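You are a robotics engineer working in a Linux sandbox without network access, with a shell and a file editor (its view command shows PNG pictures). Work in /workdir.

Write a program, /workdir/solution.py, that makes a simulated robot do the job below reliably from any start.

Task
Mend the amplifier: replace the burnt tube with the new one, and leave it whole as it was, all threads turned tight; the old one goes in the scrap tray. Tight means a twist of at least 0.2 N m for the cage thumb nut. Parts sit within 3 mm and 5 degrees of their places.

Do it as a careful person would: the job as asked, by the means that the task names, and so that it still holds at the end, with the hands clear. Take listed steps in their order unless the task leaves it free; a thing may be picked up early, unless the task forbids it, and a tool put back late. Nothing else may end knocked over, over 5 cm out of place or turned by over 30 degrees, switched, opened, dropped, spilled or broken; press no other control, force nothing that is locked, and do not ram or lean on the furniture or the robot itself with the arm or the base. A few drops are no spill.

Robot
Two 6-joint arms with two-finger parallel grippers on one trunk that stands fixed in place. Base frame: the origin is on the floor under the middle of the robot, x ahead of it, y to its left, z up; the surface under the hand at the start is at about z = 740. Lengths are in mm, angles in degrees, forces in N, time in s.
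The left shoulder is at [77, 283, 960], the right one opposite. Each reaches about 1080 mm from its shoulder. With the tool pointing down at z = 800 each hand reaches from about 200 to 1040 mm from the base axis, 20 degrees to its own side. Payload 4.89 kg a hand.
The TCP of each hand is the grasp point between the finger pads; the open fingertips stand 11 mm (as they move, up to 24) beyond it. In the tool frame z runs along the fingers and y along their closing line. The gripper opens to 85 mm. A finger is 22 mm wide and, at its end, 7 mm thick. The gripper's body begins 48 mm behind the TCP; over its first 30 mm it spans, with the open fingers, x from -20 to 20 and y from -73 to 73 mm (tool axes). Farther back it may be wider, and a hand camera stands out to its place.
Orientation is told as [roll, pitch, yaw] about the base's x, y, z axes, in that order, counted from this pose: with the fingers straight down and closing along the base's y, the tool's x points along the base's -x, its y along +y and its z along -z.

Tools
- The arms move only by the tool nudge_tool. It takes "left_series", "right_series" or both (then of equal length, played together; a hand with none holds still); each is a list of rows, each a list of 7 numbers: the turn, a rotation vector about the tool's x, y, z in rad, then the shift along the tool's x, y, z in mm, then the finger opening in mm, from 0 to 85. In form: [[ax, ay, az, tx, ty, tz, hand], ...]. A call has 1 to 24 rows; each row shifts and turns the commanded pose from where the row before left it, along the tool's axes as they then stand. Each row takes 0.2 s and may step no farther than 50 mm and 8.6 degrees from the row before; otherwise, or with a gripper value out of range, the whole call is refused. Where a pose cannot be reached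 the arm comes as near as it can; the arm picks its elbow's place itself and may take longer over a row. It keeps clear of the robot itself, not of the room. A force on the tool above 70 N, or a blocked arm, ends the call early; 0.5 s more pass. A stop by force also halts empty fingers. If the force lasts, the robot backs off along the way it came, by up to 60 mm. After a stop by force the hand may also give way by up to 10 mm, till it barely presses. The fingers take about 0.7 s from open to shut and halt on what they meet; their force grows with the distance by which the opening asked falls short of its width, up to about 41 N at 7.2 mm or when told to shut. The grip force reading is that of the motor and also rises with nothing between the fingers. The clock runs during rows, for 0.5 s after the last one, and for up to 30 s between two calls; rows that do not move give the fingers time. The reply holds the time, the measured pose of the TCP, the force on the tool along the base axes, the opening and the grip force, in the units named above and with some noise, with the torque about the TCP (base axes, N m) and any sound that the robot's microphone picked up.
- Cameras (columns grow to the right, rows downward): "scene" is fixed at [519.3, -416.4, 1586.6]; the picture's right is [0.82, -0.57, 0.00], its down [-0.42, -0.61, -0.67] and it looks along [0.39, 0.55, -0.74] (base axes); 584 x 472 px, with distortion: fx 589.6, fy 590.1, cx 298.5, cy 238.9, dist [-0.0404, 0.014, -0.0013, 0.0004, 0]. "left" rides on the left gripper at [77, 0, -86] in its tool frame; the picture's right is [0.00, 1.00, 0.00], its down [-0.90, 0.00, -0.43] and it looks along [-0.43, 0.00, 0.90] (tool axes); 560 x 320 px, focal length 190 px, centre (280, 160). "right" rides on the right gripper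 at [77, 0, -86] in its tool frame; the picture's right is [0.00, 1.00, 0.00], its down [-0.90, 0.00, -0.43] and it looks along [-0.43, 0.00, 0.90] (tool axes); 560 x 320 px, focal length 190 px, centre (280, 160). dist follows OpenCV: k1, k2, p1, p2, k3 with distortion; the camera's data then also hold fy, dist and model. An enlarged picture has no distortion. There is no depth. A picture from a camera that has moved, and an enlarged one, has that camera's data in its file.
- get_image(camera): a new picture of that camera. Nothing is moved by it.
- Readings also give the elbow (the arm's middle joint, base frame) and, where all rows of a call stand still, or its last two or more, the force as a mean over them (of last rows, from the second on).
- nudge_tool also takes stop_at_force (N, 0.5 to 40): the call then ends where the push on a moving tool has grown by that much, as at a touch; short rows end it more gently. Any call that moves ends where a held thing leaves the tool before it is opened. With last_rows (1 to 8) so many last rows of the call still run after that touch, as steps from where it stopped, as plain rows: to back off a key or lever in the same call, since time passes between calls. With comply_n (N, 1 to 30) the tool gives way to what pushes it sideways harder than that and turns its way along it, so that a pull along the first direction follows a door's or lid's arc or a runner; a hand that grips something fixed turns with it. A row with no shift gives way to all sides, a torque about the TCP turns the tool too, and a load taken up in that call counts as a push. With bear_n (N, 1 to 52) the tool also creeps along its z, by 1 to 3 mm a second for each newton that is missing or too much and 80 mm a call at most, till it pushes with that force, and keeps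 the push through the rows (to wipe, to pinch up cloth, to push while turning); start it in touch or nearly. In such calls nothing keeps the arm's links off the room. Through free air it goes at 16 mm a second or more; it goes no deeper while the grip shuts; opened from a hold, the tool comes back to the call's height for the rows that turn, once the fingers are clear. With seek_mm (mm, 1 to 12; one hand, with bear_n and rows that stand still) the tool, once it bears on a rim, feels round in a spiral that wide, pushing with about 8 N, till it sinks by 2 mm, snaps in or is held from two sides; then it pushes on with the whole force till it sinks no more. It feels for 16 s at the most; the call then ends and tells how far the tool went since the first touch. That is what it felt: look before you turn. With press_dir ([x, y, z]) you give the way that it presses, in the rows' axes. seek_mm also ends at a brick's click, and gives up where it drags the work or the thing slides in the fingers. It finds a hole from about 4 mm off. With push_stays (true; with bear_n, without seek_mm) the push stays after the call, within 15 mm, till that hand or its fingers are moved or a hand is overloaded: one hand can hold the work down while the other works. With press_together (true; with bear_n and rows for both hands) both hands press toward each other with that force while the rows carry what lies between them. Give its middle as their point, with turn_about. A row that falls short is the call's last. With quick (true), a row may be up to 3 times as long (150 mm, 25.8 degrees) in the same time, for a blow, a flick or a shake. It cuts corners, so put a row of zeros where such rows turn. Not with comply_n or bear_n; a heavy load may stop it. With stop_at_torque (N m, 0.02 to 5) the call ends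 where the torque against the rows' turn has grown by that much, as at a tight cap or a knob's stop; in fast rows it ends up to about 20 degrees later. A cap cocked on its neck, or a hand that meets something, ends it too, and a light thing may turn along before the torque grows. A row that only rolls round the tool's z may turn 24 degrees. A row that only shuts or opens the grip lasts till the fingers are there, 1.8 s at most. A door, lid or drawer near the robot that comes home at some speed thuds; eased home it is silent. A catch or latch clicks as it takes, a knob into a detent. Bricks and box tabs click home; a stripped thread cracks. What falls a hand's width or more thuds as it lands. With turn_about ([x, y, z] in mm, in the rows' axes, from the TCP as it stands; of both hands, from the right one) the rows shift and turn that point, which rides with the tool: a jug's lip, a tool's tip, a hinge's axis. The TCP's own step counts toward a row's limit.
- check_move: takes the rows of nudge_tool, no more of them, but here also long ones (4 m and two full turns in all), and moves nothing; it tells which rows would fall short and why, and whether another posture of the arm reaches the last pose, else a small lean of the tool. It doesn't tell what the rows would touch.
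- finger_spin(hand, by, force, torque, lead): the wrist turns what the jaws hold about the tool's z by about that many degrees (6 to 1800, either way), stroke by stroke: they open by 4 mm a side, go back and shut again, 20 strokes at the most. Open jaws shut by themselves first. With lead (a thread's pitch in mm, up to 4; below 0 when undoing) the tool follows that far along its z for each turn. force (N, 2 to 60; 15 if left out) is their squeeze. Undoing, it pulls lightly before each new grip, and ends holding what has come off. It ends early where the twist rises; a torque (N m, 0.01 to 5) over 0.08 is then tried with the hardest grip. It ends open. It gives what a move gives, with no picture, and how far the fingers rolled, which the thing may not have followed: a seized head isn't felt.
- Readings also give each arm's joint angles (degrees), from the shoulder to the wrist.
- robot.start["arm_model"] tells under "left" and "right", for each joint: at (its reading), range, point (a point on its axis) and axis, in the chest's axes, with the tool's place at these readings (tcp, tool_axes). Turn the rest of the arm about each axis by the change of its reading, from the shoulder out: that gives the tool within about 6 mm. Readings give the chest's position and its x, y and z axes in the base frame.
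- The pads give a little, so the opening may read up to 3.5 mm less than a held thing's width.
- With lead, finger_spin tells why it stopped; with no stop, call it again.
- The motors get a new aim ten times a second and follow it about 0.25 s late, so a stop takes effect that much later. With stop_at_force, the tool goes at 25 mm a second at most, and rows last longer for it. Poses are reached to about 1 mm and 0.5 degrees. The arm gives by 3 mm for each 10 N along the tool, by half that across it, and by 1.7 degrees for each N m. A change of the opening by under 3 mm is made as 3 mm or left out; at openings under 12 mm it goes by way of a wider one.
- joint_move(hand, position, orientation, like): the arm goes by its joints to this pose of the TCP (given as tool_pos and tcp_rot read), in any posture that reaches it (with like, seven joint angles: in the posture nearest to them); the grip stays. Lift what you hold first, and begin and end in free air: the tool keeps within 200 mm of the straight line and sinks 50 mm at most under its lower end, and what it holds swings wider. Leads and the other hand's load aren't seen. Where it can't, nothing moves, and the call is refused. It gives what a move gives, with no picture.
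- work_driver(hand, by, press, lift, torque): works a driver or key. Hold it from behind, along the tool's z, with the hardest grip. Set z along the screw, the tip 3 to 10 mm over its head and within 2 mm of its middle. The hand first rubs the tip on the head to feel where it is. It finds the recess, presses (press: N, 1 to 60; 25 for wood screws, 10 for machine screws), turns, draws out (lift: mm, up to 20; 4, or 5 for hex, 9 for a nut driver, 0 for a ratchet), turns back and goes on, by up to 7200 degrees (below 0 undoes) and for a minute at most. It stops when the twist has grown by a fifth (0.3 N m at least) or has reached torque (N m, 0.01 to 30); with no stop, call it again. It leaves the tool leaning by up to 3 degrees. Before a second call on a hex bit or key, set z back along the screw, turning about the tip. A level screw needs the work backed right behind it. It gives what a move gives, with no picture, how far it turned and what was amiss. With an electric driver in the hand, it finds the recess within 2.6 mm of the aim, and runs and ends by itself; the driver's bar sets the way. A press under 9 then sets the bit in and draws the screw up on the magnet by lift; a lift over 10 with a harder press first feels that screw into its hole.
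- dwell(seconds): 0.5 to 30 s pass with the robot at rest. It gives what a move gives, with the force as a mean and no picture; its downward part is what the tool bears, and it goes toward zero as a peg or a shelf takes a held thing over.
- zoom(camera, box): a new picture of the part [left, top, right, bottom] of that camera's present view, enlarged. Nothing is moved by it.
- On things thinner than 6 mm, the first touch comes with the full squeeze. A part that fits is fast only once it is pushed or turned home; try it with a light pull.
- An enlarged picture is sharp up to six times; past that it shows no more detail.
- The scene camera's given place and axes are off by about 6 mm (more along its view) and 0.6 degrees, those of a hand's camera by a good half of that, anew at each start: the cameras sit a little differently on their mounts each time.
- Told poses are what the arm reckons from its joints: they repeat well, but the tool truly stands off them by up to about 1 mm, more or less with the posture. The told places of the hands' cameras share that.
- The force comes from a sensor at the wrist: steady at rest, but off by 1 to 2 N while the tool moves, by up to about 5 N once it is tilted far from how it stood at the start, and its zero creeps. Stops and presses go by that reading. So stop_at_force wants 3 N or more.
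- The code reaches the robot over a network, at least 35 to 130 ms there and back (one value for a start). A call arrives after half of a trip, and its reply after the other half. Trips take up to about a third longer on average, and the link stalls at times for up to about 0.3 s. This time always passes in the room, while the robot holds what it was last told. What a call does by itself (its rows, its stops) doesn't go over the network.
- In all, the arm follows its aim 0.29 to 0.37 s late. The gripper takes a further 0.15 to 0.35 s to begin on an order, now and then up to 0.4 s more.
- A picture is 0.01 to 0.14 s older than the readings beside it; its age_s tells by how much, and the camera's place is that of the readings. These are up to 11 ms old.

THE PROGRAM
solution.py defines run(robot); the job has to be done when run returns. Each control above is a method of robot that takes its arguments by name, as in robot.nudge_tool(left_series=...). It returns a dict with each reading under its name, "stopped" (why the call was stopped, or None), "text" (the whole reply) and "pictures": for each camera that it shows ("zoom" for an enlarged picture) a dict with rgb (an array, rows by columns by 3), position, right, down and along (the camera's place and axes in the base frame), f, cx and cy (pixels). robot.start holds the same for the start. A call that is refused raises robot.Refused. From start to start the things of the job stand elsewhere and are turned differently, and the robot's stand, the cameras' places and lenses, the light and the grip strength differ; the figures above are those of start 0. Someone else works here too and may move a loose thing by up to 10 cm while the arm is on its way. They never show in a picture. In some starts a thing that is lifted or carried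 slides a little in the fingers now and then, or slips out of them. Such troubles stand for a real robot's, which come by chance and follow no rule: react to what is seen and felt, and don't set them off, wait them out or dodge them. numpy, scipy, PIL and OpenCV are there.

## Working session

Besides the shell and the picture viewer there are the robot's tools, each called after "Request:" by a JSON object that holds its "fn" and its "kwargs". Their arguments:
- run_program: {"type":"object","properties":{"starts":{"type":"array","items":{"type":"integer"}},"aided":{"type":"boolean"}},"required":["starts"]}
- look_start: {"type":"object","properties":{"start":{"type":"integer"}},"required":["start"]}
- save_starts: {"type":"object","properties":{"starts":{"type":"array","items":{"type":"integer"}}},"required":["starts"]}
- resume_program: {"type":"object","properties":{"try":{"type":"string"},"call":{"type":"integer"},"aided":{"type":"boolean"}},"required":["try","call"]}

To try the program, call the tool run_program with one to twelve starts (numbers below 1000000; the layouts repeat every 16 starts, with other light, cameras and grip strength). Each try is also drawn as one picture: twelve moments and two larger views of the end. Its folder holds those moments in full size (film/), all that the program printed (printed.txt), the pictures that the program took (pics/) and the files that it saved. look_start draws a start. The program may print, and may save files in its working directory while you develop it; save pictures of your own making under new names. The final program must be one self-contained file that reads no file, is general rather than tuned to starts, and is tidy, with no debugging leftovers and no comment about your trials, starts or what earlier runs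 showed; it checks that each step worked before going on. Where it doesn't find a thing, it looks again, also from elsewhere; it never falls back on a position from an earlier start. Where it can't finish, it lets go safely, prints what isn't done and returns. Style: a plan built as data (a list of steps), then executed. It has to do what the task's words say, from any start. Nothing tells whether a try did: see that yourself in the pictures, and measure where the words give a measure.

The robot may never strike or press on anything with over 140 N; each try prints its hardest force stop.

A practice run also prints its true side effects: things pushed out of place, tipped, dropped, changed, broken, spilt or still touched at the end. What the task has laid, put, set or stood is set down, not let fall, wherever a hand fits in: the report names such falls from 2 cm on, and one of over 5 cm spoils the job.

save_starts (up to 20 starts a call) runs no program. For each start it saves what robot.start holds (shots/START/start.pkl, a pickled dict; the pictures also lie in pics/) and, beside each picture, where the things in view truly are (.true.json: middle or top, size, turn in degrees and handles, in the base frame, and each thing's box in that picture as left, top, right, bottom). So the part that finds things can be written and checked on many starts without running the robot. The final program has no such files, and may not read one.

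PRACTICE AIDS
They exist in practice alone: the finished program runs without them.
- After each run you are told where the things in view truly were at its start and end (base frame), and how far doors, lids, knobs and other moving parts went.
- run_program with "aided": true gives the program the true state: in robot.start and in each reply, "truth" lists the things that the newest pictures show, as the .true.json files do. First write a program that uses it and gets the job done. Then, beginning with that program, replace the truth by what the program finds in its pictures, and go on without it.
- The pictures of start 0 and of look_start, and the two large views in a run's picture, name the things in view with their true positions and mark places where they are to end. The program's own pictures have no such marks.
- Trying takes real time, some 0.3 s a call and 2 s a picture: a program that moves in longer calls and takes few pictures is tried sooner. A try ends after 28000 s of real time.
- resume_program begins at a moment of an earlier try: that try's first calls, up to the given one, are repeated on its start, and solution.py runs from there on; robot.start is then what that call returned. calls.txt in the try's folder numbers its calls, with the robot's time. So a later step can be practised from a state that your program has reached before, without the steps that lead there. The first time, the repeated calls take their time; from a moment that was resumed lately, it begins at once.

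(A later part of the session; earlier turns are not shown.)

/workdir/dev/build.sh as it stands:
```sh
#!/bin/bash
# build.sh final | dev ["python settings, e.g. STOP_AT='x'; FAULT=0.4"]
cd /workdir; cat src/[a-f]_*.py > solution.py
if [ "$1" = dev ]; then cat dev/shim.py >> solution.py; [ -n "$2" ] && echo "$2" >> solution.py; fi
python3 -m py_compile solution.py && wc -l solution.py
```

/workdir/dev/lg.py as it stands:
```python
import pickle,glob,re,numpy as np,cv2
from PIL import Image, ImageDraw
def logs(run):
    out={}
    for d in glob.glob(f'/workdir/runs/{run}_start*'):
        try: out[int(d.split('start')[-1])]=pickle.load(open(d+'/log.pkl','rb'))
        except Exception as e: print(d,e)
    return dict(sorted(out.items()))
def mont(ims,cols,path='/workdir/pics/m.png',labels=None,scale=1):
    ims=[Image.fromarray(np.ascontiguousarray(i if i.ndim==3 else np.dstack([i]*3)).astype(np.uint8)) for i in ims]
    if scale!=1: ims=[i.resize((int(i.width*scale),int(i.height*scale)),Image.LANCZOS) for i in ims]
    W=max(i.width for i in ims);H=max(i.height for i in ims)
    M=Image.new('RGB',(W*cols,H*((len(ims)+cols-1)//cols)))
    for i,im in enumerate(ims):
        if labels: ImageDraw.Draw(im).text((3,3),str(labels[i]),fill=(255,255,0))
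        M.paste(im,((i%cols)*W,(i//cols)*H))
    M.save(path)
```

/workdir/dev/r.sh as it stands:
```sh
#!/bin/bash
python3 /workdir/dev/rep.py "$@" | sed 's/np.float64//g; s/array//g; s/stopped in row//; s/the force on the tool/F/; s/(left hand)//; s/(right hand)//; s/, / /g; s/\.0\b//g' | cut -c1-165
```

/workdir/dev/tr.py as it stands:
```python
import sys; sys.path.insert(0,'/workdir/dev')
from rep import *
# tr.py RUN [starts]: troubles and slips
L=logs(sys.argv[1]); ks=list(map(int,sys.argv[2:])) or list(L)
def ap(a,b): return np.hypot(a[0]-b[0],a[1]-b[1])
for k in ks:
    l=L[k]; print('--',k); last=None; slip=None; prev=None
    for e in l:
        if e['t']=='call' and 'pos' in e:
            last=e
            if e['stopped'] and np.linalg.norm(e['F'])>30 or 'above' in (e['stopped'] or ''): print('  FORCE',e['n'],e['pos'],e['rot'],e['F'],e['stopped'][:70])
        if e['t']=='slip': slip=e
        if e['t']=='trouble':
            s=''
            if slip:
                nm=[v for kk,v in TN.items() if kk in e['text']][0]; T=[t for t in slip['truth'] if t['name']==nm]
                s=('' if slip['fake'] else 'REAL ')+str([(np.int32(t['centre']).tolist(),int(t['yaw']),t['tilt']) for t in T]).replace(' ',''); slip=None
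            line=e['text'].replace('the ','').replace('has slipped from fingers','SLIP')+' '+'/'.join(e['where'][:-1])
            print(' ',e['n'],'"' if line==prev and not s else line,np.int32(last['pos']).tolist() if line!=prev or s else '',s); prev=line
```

Request:
{"fn": "run_program", "kwargs": {"starts": [80,81,82,83,84,85,86,87,88,89,90,91], "aided": true}}

```text
start 80: the program ran to its end; ended at 802 s after 303 calls; force stops 0; side effects: none; picture: runs/052_start80/film.png
truly, at the start (base frame, mm): black tube cage middle [870.0, 140.0, 836.0], turned -90.0 degrees; new tube middle [857.0, -137.0, 762.0], turned -41.0 degrees; red screening can middle [870.0, 140.0, 833.0], turned -90.0 degrees; cage thumb nut middle [870.0, 214.0, 879.0], turned -90.0 degrees; cage thumb nut middle [870.0, 66.0, 879.0], turned -90.0 degrees; amp scrap top [960.0, -150.0, 755.0], turned -90.0 degrees
truly, at the end (base frame, mm): black tube cage middle [871.0, 141.0, 836.0], turned -91.0 degrees; new tube middle [871.0, 140.0, 829.0], turned -164.0 degrees; red screening can middle [871.0, 140.0, 833.0], turned -90.0 degrees; cage thumb nut middle [871.0, 214.0, 879.0], turned -157.0 degrees; cage thumb nut middle [870.0, 66.0, 879.0], turned -162.0 degrees; burnt tube middle [957.0, -150.0, 765.0], turned 0.0 degrees; amp scrap top [961.0, -150.0, 755.0], turned -90.0 degrees
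The amplifier is mended.

start 81: the program ran to its end; ended at 812 s after 305 calls; force stops 0; side effects: none; picture: runs/052_start81/film.png
truly, at the start (base frame, mm): black tube cage middle [870.0, 140.0, 836.0], turned -90.0 degrees; new tube middle [877.0, -113.0, 762.0], turned 26.0 degrees; red screening can middle [870.0, 140.0, 833.0], turned -90.0 degrees; cage thumb nut middle [870.0, 214.0, 879.0], turned -90.0 degrees; cage thumb nut middle [870.0, 66.0, 879.0], turned -90.0 degrees; amp scrap top [960.0, -150.0, 755.0], turned -90.0 degrees
truly, at the end (base frame, mm): black tube cage middle [871.0, 139.0, 836.0], turned -90.0 degrees; new tube middle [870.0, 140.0, 829.0], turned 166.0 degrees; red screening can middle [870.0, 140.0, 833.0], turned -90.0 degrees; cage thumb nut middle [870.0, 214.0, 879.0], turned -157.0 degrees; cage thumb nut middle [870.0, 66.0, 879.0], turned -172.0 degrees; burnt tube middle [957.0, -151.0, 765.0], turned 0.0 degrees; amp scrap top [960.0, -150.0, 755.0], turned -90.0 degrees
The amplifier is mended.

start 82: the program ran to its end; ended at 821 s after 316 calls; force stops 0; side effects: none; picture: runs/052_start82/film.png
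truly, at the start (base frame, mm): black tube cage middle [870.0, 140.0, 836.0], turned -90.0 degrees; new tube middle [861.0, -121.0, 762.0], turned 38.0 degrees; red screening can middle [870.0, 140.0, 833.0], turned -90.0 degrees; cage thumb nut middle [870.0, 214.0, 879.0], turned -90.0 degrees; cage thumb nut middle [870.0, 66.0, 879.0], turned -90.0 degrees; amp scrap top [960.0, -150.0, 755.0], turned -90.0 degrees
truly, at the end (base frame, mm): black tube cage middle [870.0, 141.0, 836.0], turned -90.0 degrees; new tube middle [870.0, 140.0, 829.0], turned 138.0 degrees; red screening can middle [870.0, 140.0, 833.0], turned -90.0 degrees; cage thumb nut middle [870.0, 214.0, 879.0], turned -158.0 degrees; cage thumb nut middle [870.0, 66.0, 879.0], turned -175.0 degrees; burnt tube middle [960.0, -150.0, 766.0], turned 0.0 degrees; amp scrap top [960.0, -150.0, 755.0], turned -90.0 degrees
The amplifier is mended.

start 83: the program ran to its end; ended at 888 s after 345 calls; force stops 0; side effects: none; picture: runs/052_start83/film.png
truly, at the start (base frame, mm): black tube cage middle [870.0, 190.0, 836.0], turned -90.0 degrees; new tube middle [829.0, 29.0, 762.0], turned -16.0 degrees; red screening can middle [870.0, 190.0, 833.0], turned -90.0 degrees; cage thumb nut middle [870.0, 264.0, 879.0], turned -90.0 degrees; cage thumb nut middle [870.0, 116.0, 879.0], turned -90.0 degrees; amp scrap top [960.0, -100.0, 755.0], turned -90.0 degrees
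truly, at the end (base frame, mm): black tube cage middle [870.0, 190.0, 836.0], turned -90.0 degrees; new tube middle [870.0, 190.0, 829.0], turned 155.0 degrees; red screening can middle [870.0, 190.0, 833.0], turned -90.0 degrees; cage thumb nut middle [870.0, 264.0, 879.0], turned 150.0 degrees; cage thumb nut middle [870.0, 116.0, 879.0], turned -172.0 degrees; burnt tube middle [963.0, -102.0, 766.0], turned 0.0 degrees; amp scrap top [960.0, -100.0, 755.0], turned -90.0 degrees
The amplifier is mended.

start 84: the program ran to its end; ended at 878 s after 322 calls; force stops 0; side effects: none; picture: runs/052_start84/film.png
truly, at the start (base frame, mm): black tube cage middle [870.0, 140.0, 836.0], turned -90.0 degrees; new tube middle [808.0, -19.0, 762.0], turned 80.0 degrees; red screening can middle [870.0, 140.0, 833.0], turned -90.0 degrees; cage thumb nut middle [870.0, 214.0, 879.0], turned -90.0 degrees; cage thumb nut middle [870.0, 66.0, 879.0], turned -90.0 degrees; amp scrap top [951.0, -81.0, 755.0], turned -75.0 degrees
truly, at the end (base frame, mm): black tube cage middle [871.0, 141.0, 836.0], turned -90.0 degrees; new tube middle [870.0, 140.0, 829.0], turned -165.0 degrees; red screening can middle [870.0, 140.0, 833.0], turned -90.0 degrees; cage thumb nut middle [870.0, 214.0, 879.0], turned -157.0 degrees; cage thumb nut middle [870.0, 66.0, 879.0], turned -170.0 degrees; burnt tube middle [948.0, -80.0, 765.0], turned 0.0 degrees; amp scrap top [951.0, -81.0, 755.0], turned -75.0 degrees
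put on the cage: the cage has slipped from the fingers
The amplifier is mended.

start 85: the program ran to its end; ended at 889 s after 343 calls; force stops 0; side effects: none; picture: runs/052_start85/film.png
truly, at the start (base frame, mm): black tube cage middle [870.0, 140.0, 836.0], turned -90.0 degrees; new tube middle [881.0, -19.0, 762.0], turned 11.0 degrees; red screening can middle [870.0, 140.0, 833.0], turned -90.0 degrees; cage thumb nut middle [870.0, 214.0, 879.0], turned -90.0 degrees; cage thumb nut middle [870.0, 66.0, 879.0], turned -90.0 degrees; amp scrap top [960.0, -150.0, 755.0], turned -90.0 degrees
truly, at the end (base frame, mm): black tube cage middle [871.0, 139.0, 836.0], turned -90.0 degrees; new tube middle [871.0, 140.0, 829.0], turned 165.0 degrees; red screening can middle [871.0, 140.0, 833.0], turned -90.0 degrees; cage thumb nut middle [871.0, 214.0, 879.0], turned -155.0 degrees; cage thumb nut middle [870.0, 66.0, 879.0], turned -166.0 degrees; burnt tube middle [964.0, -151.0, 766.0], turned 0.0 degrees; amp scrap top [961.0, -150.0, 755.0], turned -90.0 degrees
lay the burnt tube in the scrap tray: the fingers missed the burnt tube
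The amplifier is mended.

start 86: the program ran to its end; ended at 939 s after 353 calls; force stops 0; side effects: none; picture: runs/052_start86/film.png
truly, at the start (base frame, mm): black tube cage middle [870.0, 140.0, 836.0], turned -90.0 degrees; new tube middle [835.0, -17.0, 762.0], turned -33.0 degrees; red screening can middle [870.0, 140.0, 833.0], turned -90.0 degrees; cage thumb nut middle [870.0, 214.0, 879.0], turned -90.0 degrees; cage thumb nut middle [870.0, 66.0, 879.0], turned -90.0 degrees; amp scrap top [960.0, -150.0, 755.0], turned -90.0 degrees
truly, at the end (base frame, mm): black tube cage middle [871.0, 140.0, 836.0], turned -90.0 degrees; red screening can middle [871.0, 139.0, 833.0], turned -90.0 degrees; cage thumb nut middle [870.0, 213.0, 879.0], turned 52.0 degrees; cage thumb nut middle [871.0, 65.0, 879.0], turned -173.0 degrees; burnt tube middle [960.0, -150.0, 766.0], turned -180.0 degrees; amp scrap top [960.0, -150.0, 755.0], turned -90.0 degrees
lay the burnt tube in the scrap tray: the fingers missed the burnt tube
tighten the left nut: the left nut has slipped from the fingers
The amplifier is mended.

start 87: the program ran to its end; ended at 852 s after 315 calls; force stops 0; side effects: none; picture: runs/052_start87/film.png
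truly, at the start (base frame, mm): black tube cage middle [870.0, 140.0, 836.0], turned -90.0 degrees; new tube middle [783.0, -3.0, 751.0], turned -92.0 degrees; red screening can middle [870.0, 140.0, 833.0], turned -90.0 degrees; cage thumb nut middle [870.0, 214.0, 879.0], turned -90.0 degrees; cage thumb nut middle [870.0, 66.0, 879.0], turned -90.0 degrees; amp scrap top [960.0, -150.0, 755.0], turned -90.0 degrees
truly, at the end (base frame, mm): black tube cage middle [870.0, 140.0, 836.0], turned -90.0 degrees; new tube middle [870.0, 140.0, 829.0], turned 165.0 degrees; red screening can middle [870.0, 140.0, 833.0], turned -90.0 degrees; cage thumb nut middle [870.0, 214.0, 879.0], turned 135.0 degrees; cage thumb nut middle [870.0, 66.0, 879.0], turned -169.0 degrees; burnt tube middle [959.0, -150.0, 766.0], turned 0.0 degrees; amp scrap top [960.0, -150.0, 755.0], turned -90.0 degrees
The amplifier is mended.

start 88: the program ran to its end; ended at 818 s after 309 calls; force stops 0; side effects: none; picture: runs/052_start88/film.png
truly, at the start (base frame, mm): black tube cage middle [870.0, 140.0, 836.0], turned -90.0 degrees; new tube middle [887.0, -112.0, 762.0], turned -55.0 degrees; red screening can middle [870.0, 140.0, 833.0], turned -90.0 degrees; cage thumb nut middle [870.0, 214.0, 879.0], turned -90.0 degrees; cage thumb nut middle [870.0, 66.0, 879.0], turned -90.0 degrees; amp scrap top [960.0, -150.0, 755.0], turned -90.0 degrees
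truly, at the end (base frame, mm): black tube cage middle [872.0, 139.0, 836.0], turned -90.0 degrees; new tube middle [871.0, 140.0, 829.0], turned -155.0 degrees; red screening can middle [871.0, 140.0, 833.0], turned -90.0 degrees; cage thumb nut middle [871.0, 214.0, 879.0], turned -157.0 degrees; cage thumb nut middle [871.0, 66.0, 879.0], turned 128.0 degrees; burnt tube middle [955.0, -150.0, 765.0], turned 0.0 degrees; amp scrap top [961.0, -150.0, 755.0], turned -90.0 degrees
The amplifier is mended.

start 89: the program ran to its end; ended at 787 s after 295 calls; force stops 0; side effects: none; picture: runs/052_start89/film.png
truly, at the start (base frame, mm): black tube cage middle [870.0, 140.0, 836.0], turned -90.0 degrees; new tube middle [849.0, -121.0, 762.0], turned -64.0 degrees; red screening can middle [870.0, 140.0, 833.0], turned -90.0 degrees; cage thumb nut middle [870.0, 214.0, 879.0], turned -90.0 degrees; cage thumb nut middle [870.0, 66.0, 879.0], turned -90.0 degrees; amp scrap top [932.0, -85.0, 755.0], turned -84.0 degrees
truly, at the end (base frame, mm): black tube cage middle [869.0, 140.0, 836.0], turned -90.0 degrees; new tube middle [870.0, 140.0, 829.0], turned 171.0 degrees; red screening can middle [870.0, 140.0, 833.0], turned -90.0 degrees; cage thumb nut middle [870.0, 214.0, 879.0], turned -157.0 degrees; cage thumb nut middle [870.0, 66.0, 879.0], turned -171.0 degrees; burnt tube middle [933.0, -84.0, 765.0], turned -180.0 degrees; amp scrap top [932.0, -85.0, 755.0], turned -84.0 degrees
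The amplifier is mended.

start 90: the program ran to its end; ended at 888 s after 338 calls; force stops 0; side effects: none; picture: runs/052_start90/film.png
truly, at the start (base frame, mm): black tube cage middle [870.0, 140.0, 836.0], turned -90.0 degrees; new tube middle [819.0, -34.0, 762.0], turned -10.0 degrees; red screening can middle [870.0, 140.0, 833.0], turned -90.0 degrees; cage thumb nut middle [870.0, 214.0, 879.0], turned -90.0 degrees; cage thumb nut middle [870.0, 66.0, 879.0], turned -90.0 degrees; amp scrap top [960.0, -150.0, 755.0], turned -90.0 degrees; amplifier chassis middle [895.0, 140.0, 818.0], turned -90.0 degrees
truly, at the end (base frame, mm): black tube cage middle [871.0, 141.0, 836.0], turned -90.0 degrees; new tube middle [870.0, 140.0, 829.0], turned -165.0 degrees; red screening can middle [870.0, 140.0, 833.0], turned -90.0 degrees; cage thumb nut middle [870.0, 214.0, 879.0], turned -158.0 degrees; cage thumb nut middle [870.0, 66.0, 879.0], turned 124.0 degrees; burnt tube middle [961.0, -150.0, 766.0], turned 1.0 degrees; amp scrap top [960.0, -150.0, 755.0], turned -90.0 degrees
put on the cage: the cage has slipped from the fingers
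The amplifier is mended.

start 91: the program ran to its end; ended at 814 s after 298 calls; force stops 0; side effects: none; picture: runs/052_start91/film.png
truly, at the start (base frame, mm): black tube cage middle [870.0, 140.0, 836.0], turned -90.0 degrees; new tube middle [883.0, -85.0, 762.0], turned 109.0 degrees; red screening can middle [870.0, 140.0, 833.0], turned -90.0 degrees; cage thumb nut middle [870.0, 214.0, 879.0], turned -90.0 degrees; cage thumb nut middle [870.0, 66.0, 879.0], turned -90.0 degrees; amp scrap top [960.0, -150.0, 755.0], turned -90.0 degrees
truly, at the end (base frame, mm): black tube cage middle [871.0, 140.0, 836.0], turned -90.0 degrees; new tube middle [871.0, 140.0, 829.0], turned 165.0 degrees; red screening can middle [871.0, 140.0, 833.0], turned -90.0 degrees; cage thumb nut middle [871.0, 214.0, 879.0], turned -156.0 degrees; cage thumb nut middle [871.0, 66.0, 879.0], turned -174.0 degrees; burnt tube middle [963.0, -150.0, 766.0], turned 0.0 degrees; amp scrap top [961.0, -150.0, 755.0], turned -90.0 degrees
The amplifier is mended.
```

```bash
cd /workdir; python3 dev/tr.py 052 | grep -v '^--' | cut -c1-200; python3 - <<'EOF'
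import sys; sys.path.insert(0,'/workdir/dev')
from rep import *
for k,l in sorted(logs('052').items()):
    step=None; tw={}; F=0
    for e in l:
        if e['t']=='step': step=e['what']
        if e['t']=='call' and 'pos' in e:
            F=max(F,np.linalg.norm(e['F']))
            if step.startswith('tighten'): tw[step[12:]]=max(tw.get(step[12:],0),e['T'][2])
    print(k,tw,round(F))
EOF
python3 dev/heights.py 052 | sed 's/np.float64//g'
```

```text
  238 cage SLIP put_on_cage/feel_in/travel [665, 332, 837] REAL [([653,347,776],-87,0)]
  178 fingers missed burnt tube scrap_burnt_tube/pick_anyhow/pick [661, -1, 803] 
  181 fingers missed burnt tube scrap_burnt_tube/pick_anyhow/pick [659, 0, 803] 
  302 left nut SLIP screw_on_nut/feel_in/travel [775, 407, 790] REAL [([756,447,746],156,0),([871,65,879],-173,0)]
  242 cage SLIP put_on_cage/feel_in/travel [714, 284, 843] REAL [([664,331,776],-91,0)]
80 {'right nut': 0.36, 'left nut': 0.33} 25
81 {'right nut': 0.32, 'left nut': 0.36} 24
82 {'right nut': 0.33, 'left nut': 0.33} 26
83 {'right nut': 0.33, 'left nut': 0.3} 24
84 {'right nut': 0.32, 'left nut': 0.38} 21
85 {'right nut': 0.32, 'left nut': 0.31} 25
86 {'right nut': 0.32, 'left nut': 0.3} 26
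87 {'right nut': 0.31, 'left nut': 0.36} 22
88 {'right nut': 0.38, 'left nut': 0.35} 25
89 {'right nut': 0.3, 'left nut': 0.34} 26
90 {'right nut': 0.42, 'left nut': 0.32} 23
91 {'right nut': 0.34, 'left nut': 0.39} 24
plug in the new tube 12 single 11 [-1.7 -1.6 -0.1  2.6  3. ]
   multi [('052', 87, [3.7, 5.2, 2.0], 3)]
put on the screening can 12 single 12 [0.  0.1 0.9 1.4 1.4]
   multi []
put on the cage 10 single 8 [-1.5 -1.3 -0.1  0.9  1. ]
   multi [('052', 81, [14.7, -0.3], 2), ('052', 85, [15.0, 16.1, 0.5], 3)]
tighten t 23 single 21 [-0.8 -0.6 -0.1  1.1  2.8]
   multi [('052', 85, [6.2, 6.5, 6.9, 6.3, -0.2], 5), ('052', 91, [5.4, -0.7], 2)]
```

Request:
{"fn": "run_program", "kwargs": {"starts": [92,93,94,95,96,97,98,99,100,101,102,103], "aided": true}}

```text
start 92: the program ran to its end; ended at 845 s after 316 calls; force stops 0; side effects: none; picture: runs/053_start92/film.png
truly, at the start (base frame, mm): black tube cage middle [870.0, 140.0, 836.0], turned -90.0 degrees; new tube middle [744.0, -60.0, 751.0], turned -11.0 degrees; red screening can middle [870.0, 140.0, 833.0], turned -90.0 degrees; cage thumb nut middle [870.0, 214.0, 879.0], turned -90.0 degrees; cage thumb nut middle [870.0, 66.0, 879.0], turned -90.0 degrees; amp scrap top [933.0, -105.0, 755.0], turned 82.0 degrees; amplifier chassis middle [895.0, 140.0, 818.0], turned -90.0 degrees; amplifier repair board middle [940.0, 140.0, 751.0], turned -90.0 degrees
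truly, at the end (base frame, mm): black tube cage middle [870.0, 139.0, 836.0], turned -90.0 degrees; new tube middle [870.0, 140.0, 829.0], turned -76.0 degrees; red screening can middle [870.0, 140.0, 833.0], turned -90.0 degrees; cage thumb nut middle [870.0, 214.0, 879.0], turned 145.0 degrees; cage thumb nut middle [870.0, 66.0, 879.0], turned -165.0 degrees; burnt tube middle [931.0, -104.0, 765.0], turned 0.0 degrees; amp scrap top [933.0, -105.0, 755.0], turned 82.0 degrees
The amplifier is mended.

start 93: the program ran to its end; ended at 838 s after 320 calls; force stops 0; side effects: none; picture: runs/053_start93/film.png
truly, at the start (base frame, mm): black tube cage middle [870.0, 140.0, 836.0], turned -90.0 degrees; new tube middle [775.0, 32.0, 751.0], turned -97.0 degrees; red screening can middle [870.0, 140.0, 833.0], turned -90.0 degrees; cage thumb nut middle [870.0, 214.0, 879.0], turned -90.0 degrees; cage thumb nut middle [870.0, 66.0, 879.0], turned -90.0 degrees; amp scrap top [960.0, -150.0, 755.0], turned -90.0 degrees
truly, at the end (base frame, mm): black tube cage middle [871.0, 141.0, 836.0], turned -90.0 degrees; new tube middle [870.0, 140.0, 829.0], turned 165.0 degrees; red screening can middle [870.0, 140.0, 833.0], turned -90.0 degrees; cage thumb nut middle [870.0, 214.0, 879.0], turned -158.0 degrees; cage thumb nut middle [870.0, 66.0, 879.0], turned 132.0 degrees; burnt tube middle [958.0, -149.0, 766.0], turned 1.0 degrees; amp scrap top [960.0, -150.0, 755.0], turned -90.0 degrees
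The amplifier is mended.

start 94: the program ran to its end; ended at 895 s after 328 calls; force stops 0; side effects: none; picture: runs/053_start94/film.png
truly, at the start (base frame, mm): black tube cage middle [870.0, 240.0, 836.0], turned -90.0 degrees; new tube middle [862.0, 73.0, 761.0], turned 61.0 degrees; red screening can middle [870.0, 240.0, 833.0], turned -90.0 degrees; cage thumb nut middle [870.0, 314.0, 879.0], turned -90.0 degrees; cage thumb nut middle [870.0, 166.0, 879.0], turned -90.0 degrees; amp scrap top [960.0, -50.0, 755.0], turned -90.0 degrees
truly, at the end (base frame, mm): black tube cage middle [871.0, 241.0, 836.0], turned -90.0 degrees; new tube middle [870.0, 240.0, 829.0], turned -165.0 degrees; red screening can middle [870.0, 240.0, 833.0], turned -90.0 degrees; cage thumb nut middle [870.0, 314.0, 879.0], turned -159.0 degrees; cage thumb nut middle [870.0, 166.0, 879.0], turned 135.0 degrees; burnt tube middle [959.0, -49.0, 766.0], turned 0.0 degrees; amp scrap top [960.0, -50.0, 755.0], turned -90.0 degrees
lay the burnt tube in the scrap tray: the fingers missed the burnt tube
The amplifier is mended.

start 95: the program ran to its end; ended at 847 s after 314 calls; force stops 0; side effects: none; picture: runs/053_start95/film.png
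truly, at the start (base frame, mm): black tube cage middle [870.0, 140.0, 836.0], turned -90.0 degrees; new tube middle [815.0, -21.0, 762.0], turned 16.0 degrees; red screening can middle [870.0, 140.0, 833.0], turned -90.0 degrees; cage thumb nut middle [870.0, 214.0, 879.0], turned -90.0 degrees; cage thumb nut middle [870.0, 66.0, 879.0], turned -90.0 degrees; amp scrap top [960.0, -150.0, 755.0], turned -90.0 degrees
truly, at the end (base frame, mm): black tube cage middle [871.0, 140.0, 836.0], turned -90.0 degrees; new tube middle [871.0, 139.0, 829.0], turned 179.0 degrees; red screening can middle [871.0, 139.0, 833.0], turned -90.0 degrees; cage thumb nut middle [870.0, 213.0, 879.0], turned 144.0 degrees; cage thumb nut middle [871.0, 65.0, 879.0], turned 133.0 degrees; burnt tube middle [961.0, -149.0, 766.0], turned 0.0 degrees; amp scrap top [960.0, -150.0, 755.0], turned -90.0 degrees
The amplifier is mended.

start 96: the program ran to its end; ended at 792 s after 307 calls; force stops 0; side effects: none; picture: runs/053_start96/film.png
truly, at the start (base frame, mm): black tube cage middle [870.0, 140.0, 836.0], turned -90.0 degrees; new tube middle [857.0, -138.0, 762.0], turned -41.0 degrees; red screening can middle [870.0, 140.0, 833.0], turned -90.0 degrees; cage thumb nut middle [870.0, 214.0, 879.0], turned -90.0 degrees; cage thumb nut middle [870.0, 66.0, 879.0], turned -90.0 degrees; amp scrap top [960.0, -150.0, 755.0], turned -90.0 degrees
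truly, at the end (base frame, mm): black tube cage middle [870.0, 141.0, 836.0], turned -90.0 degrees; new tube middle [870.0, 140.0, 829.0], turned -165.0 degrees; red screening can middle [870.0, 140.0, 833.0], turned -90.0 degrees; cage thumb nut middle [870.0, 214.0, 879.0], turned -158.0 degrees; cage thumb nut middle [870.0, 66.0, 879.0], turned -163.0 degrees; burnt tube middle [960.0, -151.0, 766.0], turned -1.0 degrees; amp scrap top [960.0, -150.0, 755.0], turned -90.0 degrees
The amplifier is mended.

start 97: the program ran to its end; ended at 825 s after 328 calls; force stops 0; side effects: none; picture: runs/053_start97/film.png
truly, at the start (base frame, mm): black tube cage middle [870.0, 140.0, 836.0], turned -90.0 degrees; new tube middle [877.0, -113.0, 762.0], turned 26.0 degrees; red screening can middle [870.0, 140.0, 833.0], turned -90.0 degrees; cage thumb nut middle [870.0, 214.0, 879.0], turned -90.0 degrees; cage thumb nut middle [870.0, 66.0, 879.0], turned -90.0 degrees; amp scrap top [960.0, -150.0, 755.0], turned -90.0 degrees; scrap tray middle [960.0, -150.0, 765.0], turned -90.0 degrees
truly, at the end (base frame, mm): black tube cage middle [870.0, 141.0, 836.0], turned -90.0 degrees; new tube middle [870.0, 140.0, 829.0], turned -165.0 degrees; red screening can middle [870.0, 140.0, 833.0], turned -90.0 degrees; cage thumb nut middle [870.0, 214.0, 879.0], turned 146.0 degrees; cage thumb nut middle [870.0, 66.0, 879.0], turned -159.0 degrees; burnt tube middle [961.0, -150.0, 766.0], turned 0.0 degrees; amp scrap top [960.0, -150.0, 755.0], turned -90.0 degrees
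The amplifier is mended.

start 98: the program ran to its end; ended at 802 s after 311 calls; force stops 0; side effects: none; picture: runs/053_start98/film.png
truly, at the start (base frame, mm): black tube cage middle [870.0, 140.0, 836.0], turned -90.0 degrees; new tube middle [861.0, -121.0, 762.0], turned 38.0 degrees; red screening can middle [870.0, 140.0, 833.0], turned -90.0 degrees; cage thumb nut middle [870.0, 214.0, 879.0], turned -90.0 degrees; cage thumb nut middle [870.0, 66.0, 879.0], turned -90.0 degrees; amp scrap top [960.0, -150.0, 755.0], turned -90.0 degrees
truly, at the end (base frame, mm): black tube cage middle [871.0, 141.0, 836.0], turned -90.0 degrees; new tube middle [870.0, 140.0, 829.0], turned -165.0 degrees; red screening can middle [870.0, 140.0, 833.0], turned -90.0 degrees; cage thumb nut middle [870.0, 214.0, 879.0], turned -157.0 degrees; cage thumb nut middle [870.0, 66.0, 879.0], turned 130.0 degrees; burnt tube middle [956.0, -150.0, 765.0], turned 0.0 degrees; amp scrap top [960.0, -150.0, 755.0], turned -90.0 degrees
The amplifier is mended.

start 99: the program ran to its end; ended at 881 s after 336 calls; force stops 0; side effects: none; picture: runs/053_start99/film.png
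truly, at the start (base frame, mm): black tube cage middle [870.0, 190.0, 836.0], turned -90.0 degrees; new tube middle [829.0, 29.0, 762.0], turned -16.0 degrees; red screening can middle [870.0, 190.0, 833.0], turned -90.0 degrees; cage thumb nut middle [870.0, 264.0, 879.0], turned -90.0 degrees; cage thumb nut middle [870.0, 116.0, 879.0], turned -90.0 degrees; amp scrap top [960.0, -100.0, 755.0], turned -90.0 degrees
truly, at the end (base frame, mm): black tube cage middle [870.0, 191.0, 836.0], turned -90.0 degrees; new tube middle [869.0, 190.0, 829.0], turned 156.0 degrees; red screening can middle [869.0, 190.0, 833.0], turned -90.0 degrees; cage thumb nut middle [870.0, 264.0, 879.0], turned -156.0 degrees; cage thumb nut middle [869.0, 116.0, 879.0], turned -162.0 degrees; burnt tube middle [955.0, -101.0, 765.0], turned 0.0 degrees; amp scrap top [960.0, -100.0, 755.0], turned -90.0 degrees
lay the burnt tube in the scrap tray: the fingers missed the burnt tube
The amplifier is mended.

start 100: the program ran to its end; ended at 814 s after 303 calls; force stops 0; side effects: none; picture: runs/053_start100/film.png
truly, at the start (base frame, mm): black tube cage middle [870.0, 140.0, 836.0], turned -90.0 degrees; new tube middle [808.0, -19.0, 762.0], turned 80.0 degrees; red screening can middle [870.0, 140.0, 833.0], turned -90.0 degrees; cage thumb nut middle [870.0, 214.0, 879.0], turned -90.0 degrees; cage thumb nut middle [870.0, 66.0, 879.0], turned -90.0 degrees; amp scrap top [951.0, -81.0, 755.0], turned -75.0 degrees
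truly, at the end (base frame, mm): black tube cage middle [870.0, 141.0, 836.0], turned -90.0 degrees; new tube middle [870.0, 140.0, 829.0], turned -165.0 degrees; red screening can middle [870.0, 140.0, 833.0], turned -90.0 degrees; cage thumb nut middle [870.0, 214.0, 879.0], turned -157.0 degrees; cage thumb nut middle [870.0, 66.0, 879.0], turned -174.0 degrees; burnt tube middle [948.0, -80.0, 765.0], turned 0.0 degrees; amp scrap top [952.0, -81.0, 755.0], turned -75.0 degrees
The amplifier is mended.

start 101: the program ran to its end; ended at 856 s after 315 calls; force stops 0; side effects: none; picture: runs/053_start101/film.png
truly, at the start (base frame, mm): black tube cage middle [870.0, 140.0, 836.0], turned -90.0 degrees; new tube middle [881.0, -19.0, 762.0], turned 11.0 degrees; red screening can middle [870.0, 140.0, 833.0], turned -90.0 degrees; cage thumb nut middle [870.0, 214.0, 879.0], turned -90.0 degrees; cage thumb nut middle [870.0, 66.0, 879.0], turned -90.0 degrees; amp scrap top [960.0, -150.0, 755.0], turned -90.0 degrees
truly, at the end (base frame, mm): black tube cage middle [871.0, 140.0, 836.0], turned -90.0 degrees; new tube middle [870.0, 140.0, 829.0], turned 165.0 degrees; red screening can middle [870.0, 140.0, 833.0], turned -90.0 degrees; cage thumb nut middle [870.0, 214.0, 879.0], turned -154.0 degrees; cage thumb nut middle [870.0, 66.0, 879.0], turned 128.0 degrees; burnt tube middle [957.0, -151.0, 765.0], turned -1.0 degrees; amp scrap top [960.0, -150.0, 755.0], turned -90.0 degrees
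The amplifier is mended.

start 102: the program ran to its end; ended at 819 s after 310 calls; force stops 0; side effects: none; picture: runs/053_start102/film.png
truly, at the start (base frame, mm): black tube cage middle [870.0, 140.0, 836.0], turned -90.0 degrees; new tube middle [835.0, -17.0, 762.0], turned -33.0 degrees; red screening can middle [870.0, 140.0, 833.0], turned -90.0 degrees; cage thumb nut middle [870.0, 214.0, 879.0], turned -90.0 degrees; cage thumb nut middle [870.0, 66.0, 879.0], turned -90.0 degrees; amp scrap top [960.0, -150.0, 755.0], turned -90.0 degrees; amplifier chassis middle [895.0, 140.0, 818.0], turned -90.0 degrees
truly, at the end (base frame, mm): black tube cage middle [870.0, 141.0, 836.0], turned -90.0 degrees; new tube middle [870.0, 140.0, 829.0], turned -2.0 degrees; red screening can middle [870.0, 140.0, 833.0], turned -90.0 degrees; cage thumb nut middle [870.0, 214.0, 879.0], turned -158.0 degrees; cage thumb nut middle [870.0, 66.0, 879.0], turned 151.0 degrees; burnt tube middle [958.0, -151.0, 766.0], turned 0.0 degrees; amp scrap top [960.0, -150.0, 755.0], turned -90.0 degrees
The amplifier is mended.

start 103: the program ran to its end; ended at 817 s after 309 calls; force stops 0; side effects: none; picture: runs/053_start103/film.png
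truly, at the start (base frame, mm): black tube cage middle [870.0, 140.0, 836.0], turned -90.0 degrees; new tube middle [783.0, -3.0, 751.0], turned -92.0 degrees; red screening can middle [870.0, 140.0, 833.0], turned -90.0 degrees; cage thumb nut middle [870.0, 214.0, 879.0], turned -90.0 degrees; cage thumb nut middle [870.0, 66.0, 879.0], turned -90.0 degrees; amp scrap top [960.0, -150.0, 755.0], turned -90.0 degrees
truly, at the end (base frame, mm): black tube cage middle [870.0, 141.0, 836.0], turned -90.0 degrees; new tube middle [871.0, 140.0, 829.0], turned 174.0 degrees; red screening can middle [871.0, 140.0, 833.0], turned -90.0 degrees; cage thumb nut middle [871.0, 214.0, 879.0], turned 145.0 degrees; cage thumb nut middle [871.0, 66.0, 879.0], turned -162.0 degrees; burnt tube middle [961.0, -151.0, 766.0], turned 0.0 degrees; amp scrap top [960.0, -150.0, 755.0], turned -90.0 degrees
The amplifier is mended.
```

```bash
cd /workdir; dev/build.sh final; grep -nE "open\(|truth|pickle|FAULT|LOG" solution.py; python3 -m pyflakes solution.py 2>&1 | head; diff final_v3.py solution.py; cp solution.py final_v4.py
```

```text
1556 solution.py
python3.13: No module named pyflakes
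132c132
<                                 ((-42, -66, -200), (42, 66, -80), 30),
---
>                                 ((-50, -66, -200), (50, 66, -78), 22),
474c474
<         for low, high, spacing in hand_boxes(self.opening)[:-1]:
---
>         for low, high, spacing in hand_boxes(self.opening)[:-2]:
956a957,958
>             if self.setbacks and not thing.fitted:    # it has to be moved to a freer place
>                 thing.astray = True
1029a1032,1033
>             if thing.kind is NUT:    # it sits on its thread, and has to be unscrewed
>                 thing.astray = False
1146c1150
<             if lowest < 14 and not expected and any(0.75 * rim < step < 1.3 * rim for step in steps):
---
>             if lowest < 14 and not expected and any(0.6 * rim < step < 1.3 * rim for step in steps):
1152c1156
<             hover = max(height for height, _ in stops[-6:]) + 2.5
---
>             hover = max(lowest + rim, *(height for height, _ in stops[-6:])) + 2.5
1444c1448,1449
<     slack = bench.feel_in(arm, tube.home, attitude(bench.heading, 45), 20, 7.0, 1.4, 2.5)
---
>     on_contacts = tube.home + 1.2 * UP
>     slack = bench.feel_in(arm, on_contacts, attitude(bench.heading, 45), 20, 7.0, 1.4, 2.5)
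```

Request:
{"fn": "run_program", "kwargs": {"starts": [1636,1637,1638,1639,1640,1641,1642,1643,1644,1645,1646,1651], "aided": false}}

```text
start 1636: the program ran to its end; ended at 887 s after 357 calls; force stops 0; side effects: none; picture: runs/054_start1636/film.png
truly, at the start (base frame, mm): black tube cage middle [870.0, 140.0, 836.0], turned -90.0 degrees; new tube middle [808.0, -19.0, 762.0], turned 80.0 degrees; red screening can middle [870.0, 140.0, 833.0], turned -90.0 degrees; cage thumb nut middle [870.0, 214.0, 879.0], turned -90.0 degrees; cage thumb nut middle [870.0, 66.0, 879.0], turned -90.0 degrees; amp scrap top [951.0, -81.0, 755.0], turned -75.0 degrees
truly, at the end (base frame, mm): black tube cage middle [870.0, 140.0, 836.0], turned -90.0 degrees; new tube middle [870.0, 140.0, 829.0], turned -164.0 degrees; red screening can middle [870.0, 140.0, 833.0], turned -90.0 degrees; cage thumb nut middle [870.0, 214.0, 879.0], turned -100.0 degrees; cage thumb nut middle [870.0, 66.0, 879.0], turned 153.0 degrees; burnt tube middle [966.0, -82.0, 766.0], turned 0.0 degrees; amp scrap top [951.0, -81.0, 755.0], turned -75.0 degrees
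tighten the left nut: the left nut has slipped from the fingers
The amplifier is mended.

start 1637: the program ran to its end; ended at 874 s after 316 calls; force stops 0; side effects: none; picture: runs/054_start1637/film.png
truly, at the start (base frame, mm): black tube cage middle [870.0, 140.0, 836.0], turned -90.0 degrees; new tube middle [881.0, -19.0, 762.0], turned 11.0 degrees; red screening can middle [870.0, 140.0, 833.0], turned -90.0 degrees; cage thumb nut middle [870.0, 214.0, 879.0], turned -90.0 degrees; cage thumb nut middle [870.0, 66.0, 879.0], turned -90.0 degrees; amp scrap top [960.0, -150.0, 755.0], turned -90.0 degrees
truly, at the end (base frame, mm): black tube cage middle [871.0, 139.0, 836.0], turned -90.0 degrees; new tube middle [870.0, 140.0, 829.0], turned 165.0 degrees; red screening can middle [870.0, 140.0, 833.0], turned -90.0 degrees; cage thumb nut middle [870.0, 214.0, 879.0], turned -160.0 degrees; cage thumb nut middle [870.0, 66.0, 879.0], turned 5.0 degrees; burnt tube middle [961.0, -150.0, 766.0], turned 0.0 degrees; amp scrap top [960.0, -150.0, 755.0], turned -90.0 degrees
The amplifier is mended.

start 1638: the program ran to its end; ended at 822 s after 306 calls; force stops 0; side effects: none; picture: runs/054_start1638/film.png
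truly, at the start (base frame, mm): black tube cage middle [870.0, 140.0, 836.0], turned -90.0 degrees; new tube middle [835.0, -17.0, 762.0], turned -33.0 degrees; cage thumb nut middle [870.0, 214.0, 879.0], turned -90.0 degrees; cage thumb nut middle [870.0, 66.0, 879.0], turned -90.0 degrees; amp scrap top [960.0, -150.0, 755.0], turned -90.0 degrees
truly, at the end (base frame, mm): black tube cage middle [869.0, 139.0, 836.0], turned -90.0 degrees; new tube middle [870.0, 140.0, 829.0], turned 156.0 degrees; red screening can middle [870.0, 140.0, 833.0], turned -90.0 degrees; cage thumb nut middle [870.0, 214.0, 879.0], turned -156.0 degrees; cage thumb nut middle [870.0, 66.0, 879.0], turned -175.0 degrees; burnt tube middle [959.0, -150.0, 766.0], turned 1.0 degrees; amp scrap top [960.0, -150.0, 755.0], turned -90.0 degrees
The amplifier is mended.

start 1639: the program ran to its end; ended at 824 s after 317 calls; force stops 0; side effects: none; picture: runs/054_start1639/film.png
truly, at the start (base frame, mm): black tube cage middle [870.0, 140.0, 836.0], turned -90.0 degrees; new tube middle [783.0, -3.0, 751.0], turned -92.0 degrees; red screening can middle [870.0, 140.0, 833.0], turned -90.0 degrees; cage thumb nut middle [870.0, 214.0, 879.0], turned -90.0 degrees; cage thumb nut middle [870.0, 66.0, 879.0], turned -90.0 degrees; amp scrap top [960.0, -150.0, 755.0], turned -90.0 degrees; amplifier chassis middle [895.0, 140.0, 818.0], turned -90.0 degrees; scrap tray middle [960.0, -150.0, 765.0], turned -90.0 degrees; amplifier repair board middle [940.0, 140.0, 751.0], turned -90.0 degrees
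truly, at the end (base frame, mm): black tube cage middle [870.0, 140.0, 836.0], turned -90.0 degrees; new tube middle [870.0, 140.0, 829.0], turned 165.0 degrees; red screening can middle [870.0, 140.0, 833.0], turned -90.0 degrees; cage thumb nut middle [871.0, 214.0, 879.0], turned -157.0 degrees; cage thumb nut middle [870.0, 66.0, 879.0], turned 135.0 degrees; burnt tube middle [959.0, -151.0, 766.0], turned -1.0 degrees; amp scrap top [960.0, -150.0, 755.0], turned -90.0 degrees
The amplifier is mended.

start 1640: the program ran to its end; ended at 839 s after 318 calls; force stops 0; side effects: none; picture: runs/054_start1640/film.png
truly, at the start (base frame, mm): black tube cage middle [870.0, 140.0, 836.0], turned -90.0 degrees; new tube middle [887.0, -112.0, 762.0], turned -55.0 degrees; red screening can middle [870.0, 140.0, 833.0], turned -90.0 degrees; cage thumb nut middle [870.0, 214.0, 879.0], turned -90.0 degrees; cage thumb nut middle [870.0, 66.0, 879.0], turned -90.0 degrees; amp scrap top [960.0, -150.0, 755.0], turned -90.0 degrees; amplifier chassis middle [895.0, 140.0, 818.0], turned -90.0 degrees
truly, at the end (base frame, mm): black tube cage middle [872.0, 139.0, 836.0], turned -90.0 degrees; red screening can middle [871.0, 140.0, 833.0], turned -90.0 degrees; cage thumb nut middle [871.0, 214.0, 879.0], turned 111.0 degrees; cage thumb nut middle [871.0, 66.0, 879.0], turned 100.0 degrees; burnt tube middle [960.0, -151.0, 766.0], turned 0.0 degrees; amp scrap top [961.0, -150.0, 755.0], turned -90.0 degrees
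tighten the left nut: the fingers missed the left nut
The amplifier is mended.

start 1641: the program ran to its end; ended at 836 s after 314 calls; force stops 0; side effects: none; picture: runs/054_start1641/film.png
truly, at the start (base frame, mm): black tube cage middle [870.0, 140.0, 836.0], turned -90.0 degrees; new tube middle [849.0, -121.0, 762.0], turned -64.0 degrees; red screening can middle [870.0, 140.0, 833.0], turned -90.0 degrees; cage thumb nut middle [870.0, 214.0, 879.0], turned -90.0 degrees; cage thumb nut middle [870.0, 66.0, 879.0], turned -90.0 degrees; amp scrap top [932.0, -85.0, 755.0], turned -84.0 degrees
truly, at the end (base frame, mm): black tube cage middle [871.0, 138.0, 836.0], turned -90.0 degrees; new tube middle [871.0, 139.0, 829.0], turned 166.0 degrees; red screening can middle [871.0, 139.0, 833.0], turned -90.0 degrees; cage thumb nut middle [871.0, 213.0, 879.0], turned 136.0 degrees; cage thumb nut middle [871.0, 65.0, 879.0], turned -164.0 degrees; burnt tube middle [933.0, -87.0, 766.0], turned 0.0 degrees; amp scrap top [933.0, -85.0, 755.0], turned -84.0 degrees
The amplifier is mended.

start 1642: the program ran to its end; ended at 833 s after 310 calls; force stops 0; side effects: none; picture: runs/054_start1642/film.png
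truly, at the start (base frame, mm): black tube cage middle [870.0, 140.0, 836.0], turned -90.0 degrees; new tube middle [819.0, -34.0, 762.0], turned -10.0 degrees; red screening can middle [870.0, 140.0, 833.0], turned -90.0 degrees; cage thumb nut middle [870.0, 214.0, 879.0], turned -90.0 degrees; cage thumb nut middle [870.0, 66.0, 879.0], turned -90.0 degrees; amp scrap top [960.0, -150.0, 755.0], turned -90.0 degrees
truly, at the end (base frame, mm): black tube cage middle [871.0, 140.0, 836.0], turned -90.0 degrees; new tube middle [870.0, 140.0, 829.0], turned -169.0 degrees; red screening can middle [870.0, 140.0, 833.0], turned -90.0 degrees; cage thumb nut middle [870.0, 214.0, 879.0], turned -161.0 degrees; cage thumb nut middle [870.0, 66.0, 879.0], turned -172.0 degrees; burnt tube middle [963.0, -151.0, 766.0], turned 0.0 degrees; amp scrap top [960.0, -150.0, 755.0], turned -90.0 degrees
The amplifier is mended.

start 1643: the program ran to its end; ended at 822 s after 321 calls; force stops 0; side effects: none; picture: runs/054_start1643/film.png
truly, at the start (base frame, mm): black tube cage middle [870.0, 140.0, 836.0], turned -90.0 degrees; new tube middle [883.0, -85.0, 762.0], turned 109.0 degrees; red screening can middle [870.0, 140.0, 833.0], turned -90.0 degrees; cage thumb nut middle [870.0, 214.0, 879.0], turned -90.0 degrees; cage thumb nut middle [870.0, 66.0, 879.0], turned -90.0 degrees; amp scrap top [960.0, -150.0, 755.0], turned -90.0 degrees
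truly, at the end (base frame, mm): black tube cage middle [871.0, 141.0, 836.0], turned -90.0 degrees; new tube middle [870.0, 140.0, 829.0], turned 164.0 degrees; red screening can middle [870.0, 140.0, 833.0], turned -90.0 degrees; cage thumb nut middle [871.0, 214.0, 879.0], turned 138.0 degrees; cage thumb nut middle [870.0, 66.0, 879.0], turned -172.0 degrees; burnt tube middle [959.0, -151.0, 766.0], turned 1.0 degrees; amp scrap top [960.0, -150.0, 755.0], turned -90.0 degrees
The amplifier is mended.

start 1644: the program ran to its end; ended at 822 s after 303 calls; force stops 0; side effects: none; picture: runs/054_start1644/film.png
truly, at the start (base frame, mm): black tube cage middle [870.0, 140.0, 836.0], turned -90.0 degrees; new tube middle [744.0, -60.0, 751.0], turned -11.0 degrees; red screening can middle [870.0, 140.0, 833.0], turned -90.0 degrees; cage thumb nut middle [870.0, 214.0, 879.0], turned -90.0 degrees; cage thumb nut middle [870.0, 66.0, 879.0], turned -90.0 degrees; amp scrap top [933.0, -105.0, 755.0], turned 82.0 degrees
truly, at the end (base frame, mm): black tube cage middle [870.0, 140.0, 836.0], turned -90.0 degrees; new tube middle [870.0, 140.0, 829.0], turned -75.0 degrees; red screening can middle [870.0, 140.0, 833.0], turned -90.0 degrees; cage thumb nut middle [870.0, 214.0, 879.0], turned -156.0 degrees; cage thumb nut middle [870.0, 66.0, 879.0], turned -170.0 degrees; burnt tube middle [933.0, -104.0, 766.0], turned 0.0 degrees; amp scrap top [933.0, -105.0, 755.0], turned 82.0 degrees
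The amplifier is mended.

start 1645: the program ran to its end; ended at 843 s after 316 calls; force stops 0; side effects: none; picture: runs/054_start1645/film.png
truly, at the start (base frame, mm): black tube cage middle [870.0, 140.0, 836.0], turned -90.0 degrees; new tube middle [775.0, 32.0, 751.0], turned -97.0 degrees; red screening can middle [870.0, 140.0, 833.0], turned -90.0 degrees; cage thumb nut middle [870.0, 214.0, 879.0], turned -90.0 degrees; cage thumb nut middle [870.0, 66.0, 879.0], turned -90.0 degrees; amp scrap top [960.0, -150.0, 755.0], turned -90.0 degrees
truly, at the end (base frame, mm): black tube cage middle [871.0, 139.0, 836.0], turned -90.0 degrees; new tube middle [871.0, 139.0, 829.0], turned 165.0 degrees; red screening can middle [871.0, 139.0, 833.0], turned -90.0 degrees; cage thumb nut middle [871.0, 213.0, 879.0], turned 145.0 degrees; cage thumb nut middle [871.0, 65.0, 879.0], turned -164.0 degrees; burnt tube middle [962.0, -152.0, 766.0], turned 0.0 degrees; amp scrap top [961.0, -150.0, 755.0], turned -90.0 degrees
The amplifier is mended.

start 1646: the program ran to its end; ended at 872 s after 334 calls; force stops 0; side effects: none; picture: runs/054_start1646/film.png
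truly, at the start (base frame, mm): black tube cage middle [870.0, 240.0, 836.0], turned -90.0 degrees; new tube middle [862.0, 73.0, 761.0], turned 61.0 degrees; red screening can middle [870.0, 240.0, 833.0], turned -90.0 degrees; cage thumb nut middle [870.0, 314.0, 879.0], turned -90.0 degrees; cage thumb nut middle [870.0, 166.0, 879.0], turned -90.0 degrees; amp scrap top [960.0, -50.0, 755.0], turned -90.0 degrees; amplifier chassis middle [895.0, 240.0, 818.0], turned -90.0 degrees
truly, at the end (base frame, mm): black tube cage middle [870.0, 241.0, 836.0], turned -90.0 degrees; new tube middle [870.0, 240.0, 829.0], turned 138.0 degrees; red screening can middle [870.0, 240.0, 833.0], turned -90.0 degrees; cage thumb nut middle [870.0, 314.0, 879.0], turned 129.0 degrees; cage thumb nut middle [870.0, 166.0, 879.0], turned 135.0 degrees; burnt tube middle [962.0, -50.0, 766.0], turned 0.0 degrees; amp scrap top [960.0, -50.0, 755.0], turned -90.0 degrees
The amplifier is mended.

start 1651: the program ran to its end; ended at 828 s after 300 calls; force stops 0; side effects: none; picture: runs/054_start1651/film.png
truly, at the start (base frame, mm): black tube cage middle [870.0, 190.0, 836.0], turned -90.0 degrees; new tube middle [829.0, 30.0, 762.0], turned -16.0 degrees; red screening can middle [870.0, 190.0, 833.0], turned -90.0 degrees; cage thumb nut middle [870.0, 264.0, 879.0], turned -90.0 degrees; cage thumb nut middle [870.0, 116.0, 879.0], turned -90.0 degrees; amp scrap top [960.0, -100.0, 755.0], turned -90.0 degrees
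truly, at the end (base frame, mm): black tube cage middle [870.0, 191.0, 836.0], turned -90.0 degrees; new tube middle [870.0, 190.0, 829.0], turned 165.0 degrees; red screening can middle [870.0, 190.0, 833.0], turned -90.0 degrees; cage thumb nut middle [870.0, 264.0, 879.0], turned -155.0 degrees; cage thumb nut middle [870.0, 116.0, 879.0], turned -174.0 degrees; burnt tube middle [958.0, -100.0, 765.0], turned 0.0 degrees; amp scrap top [960.0, -100.0, 755.0], turned -90.0 degrees
The amplifier is mended.
```

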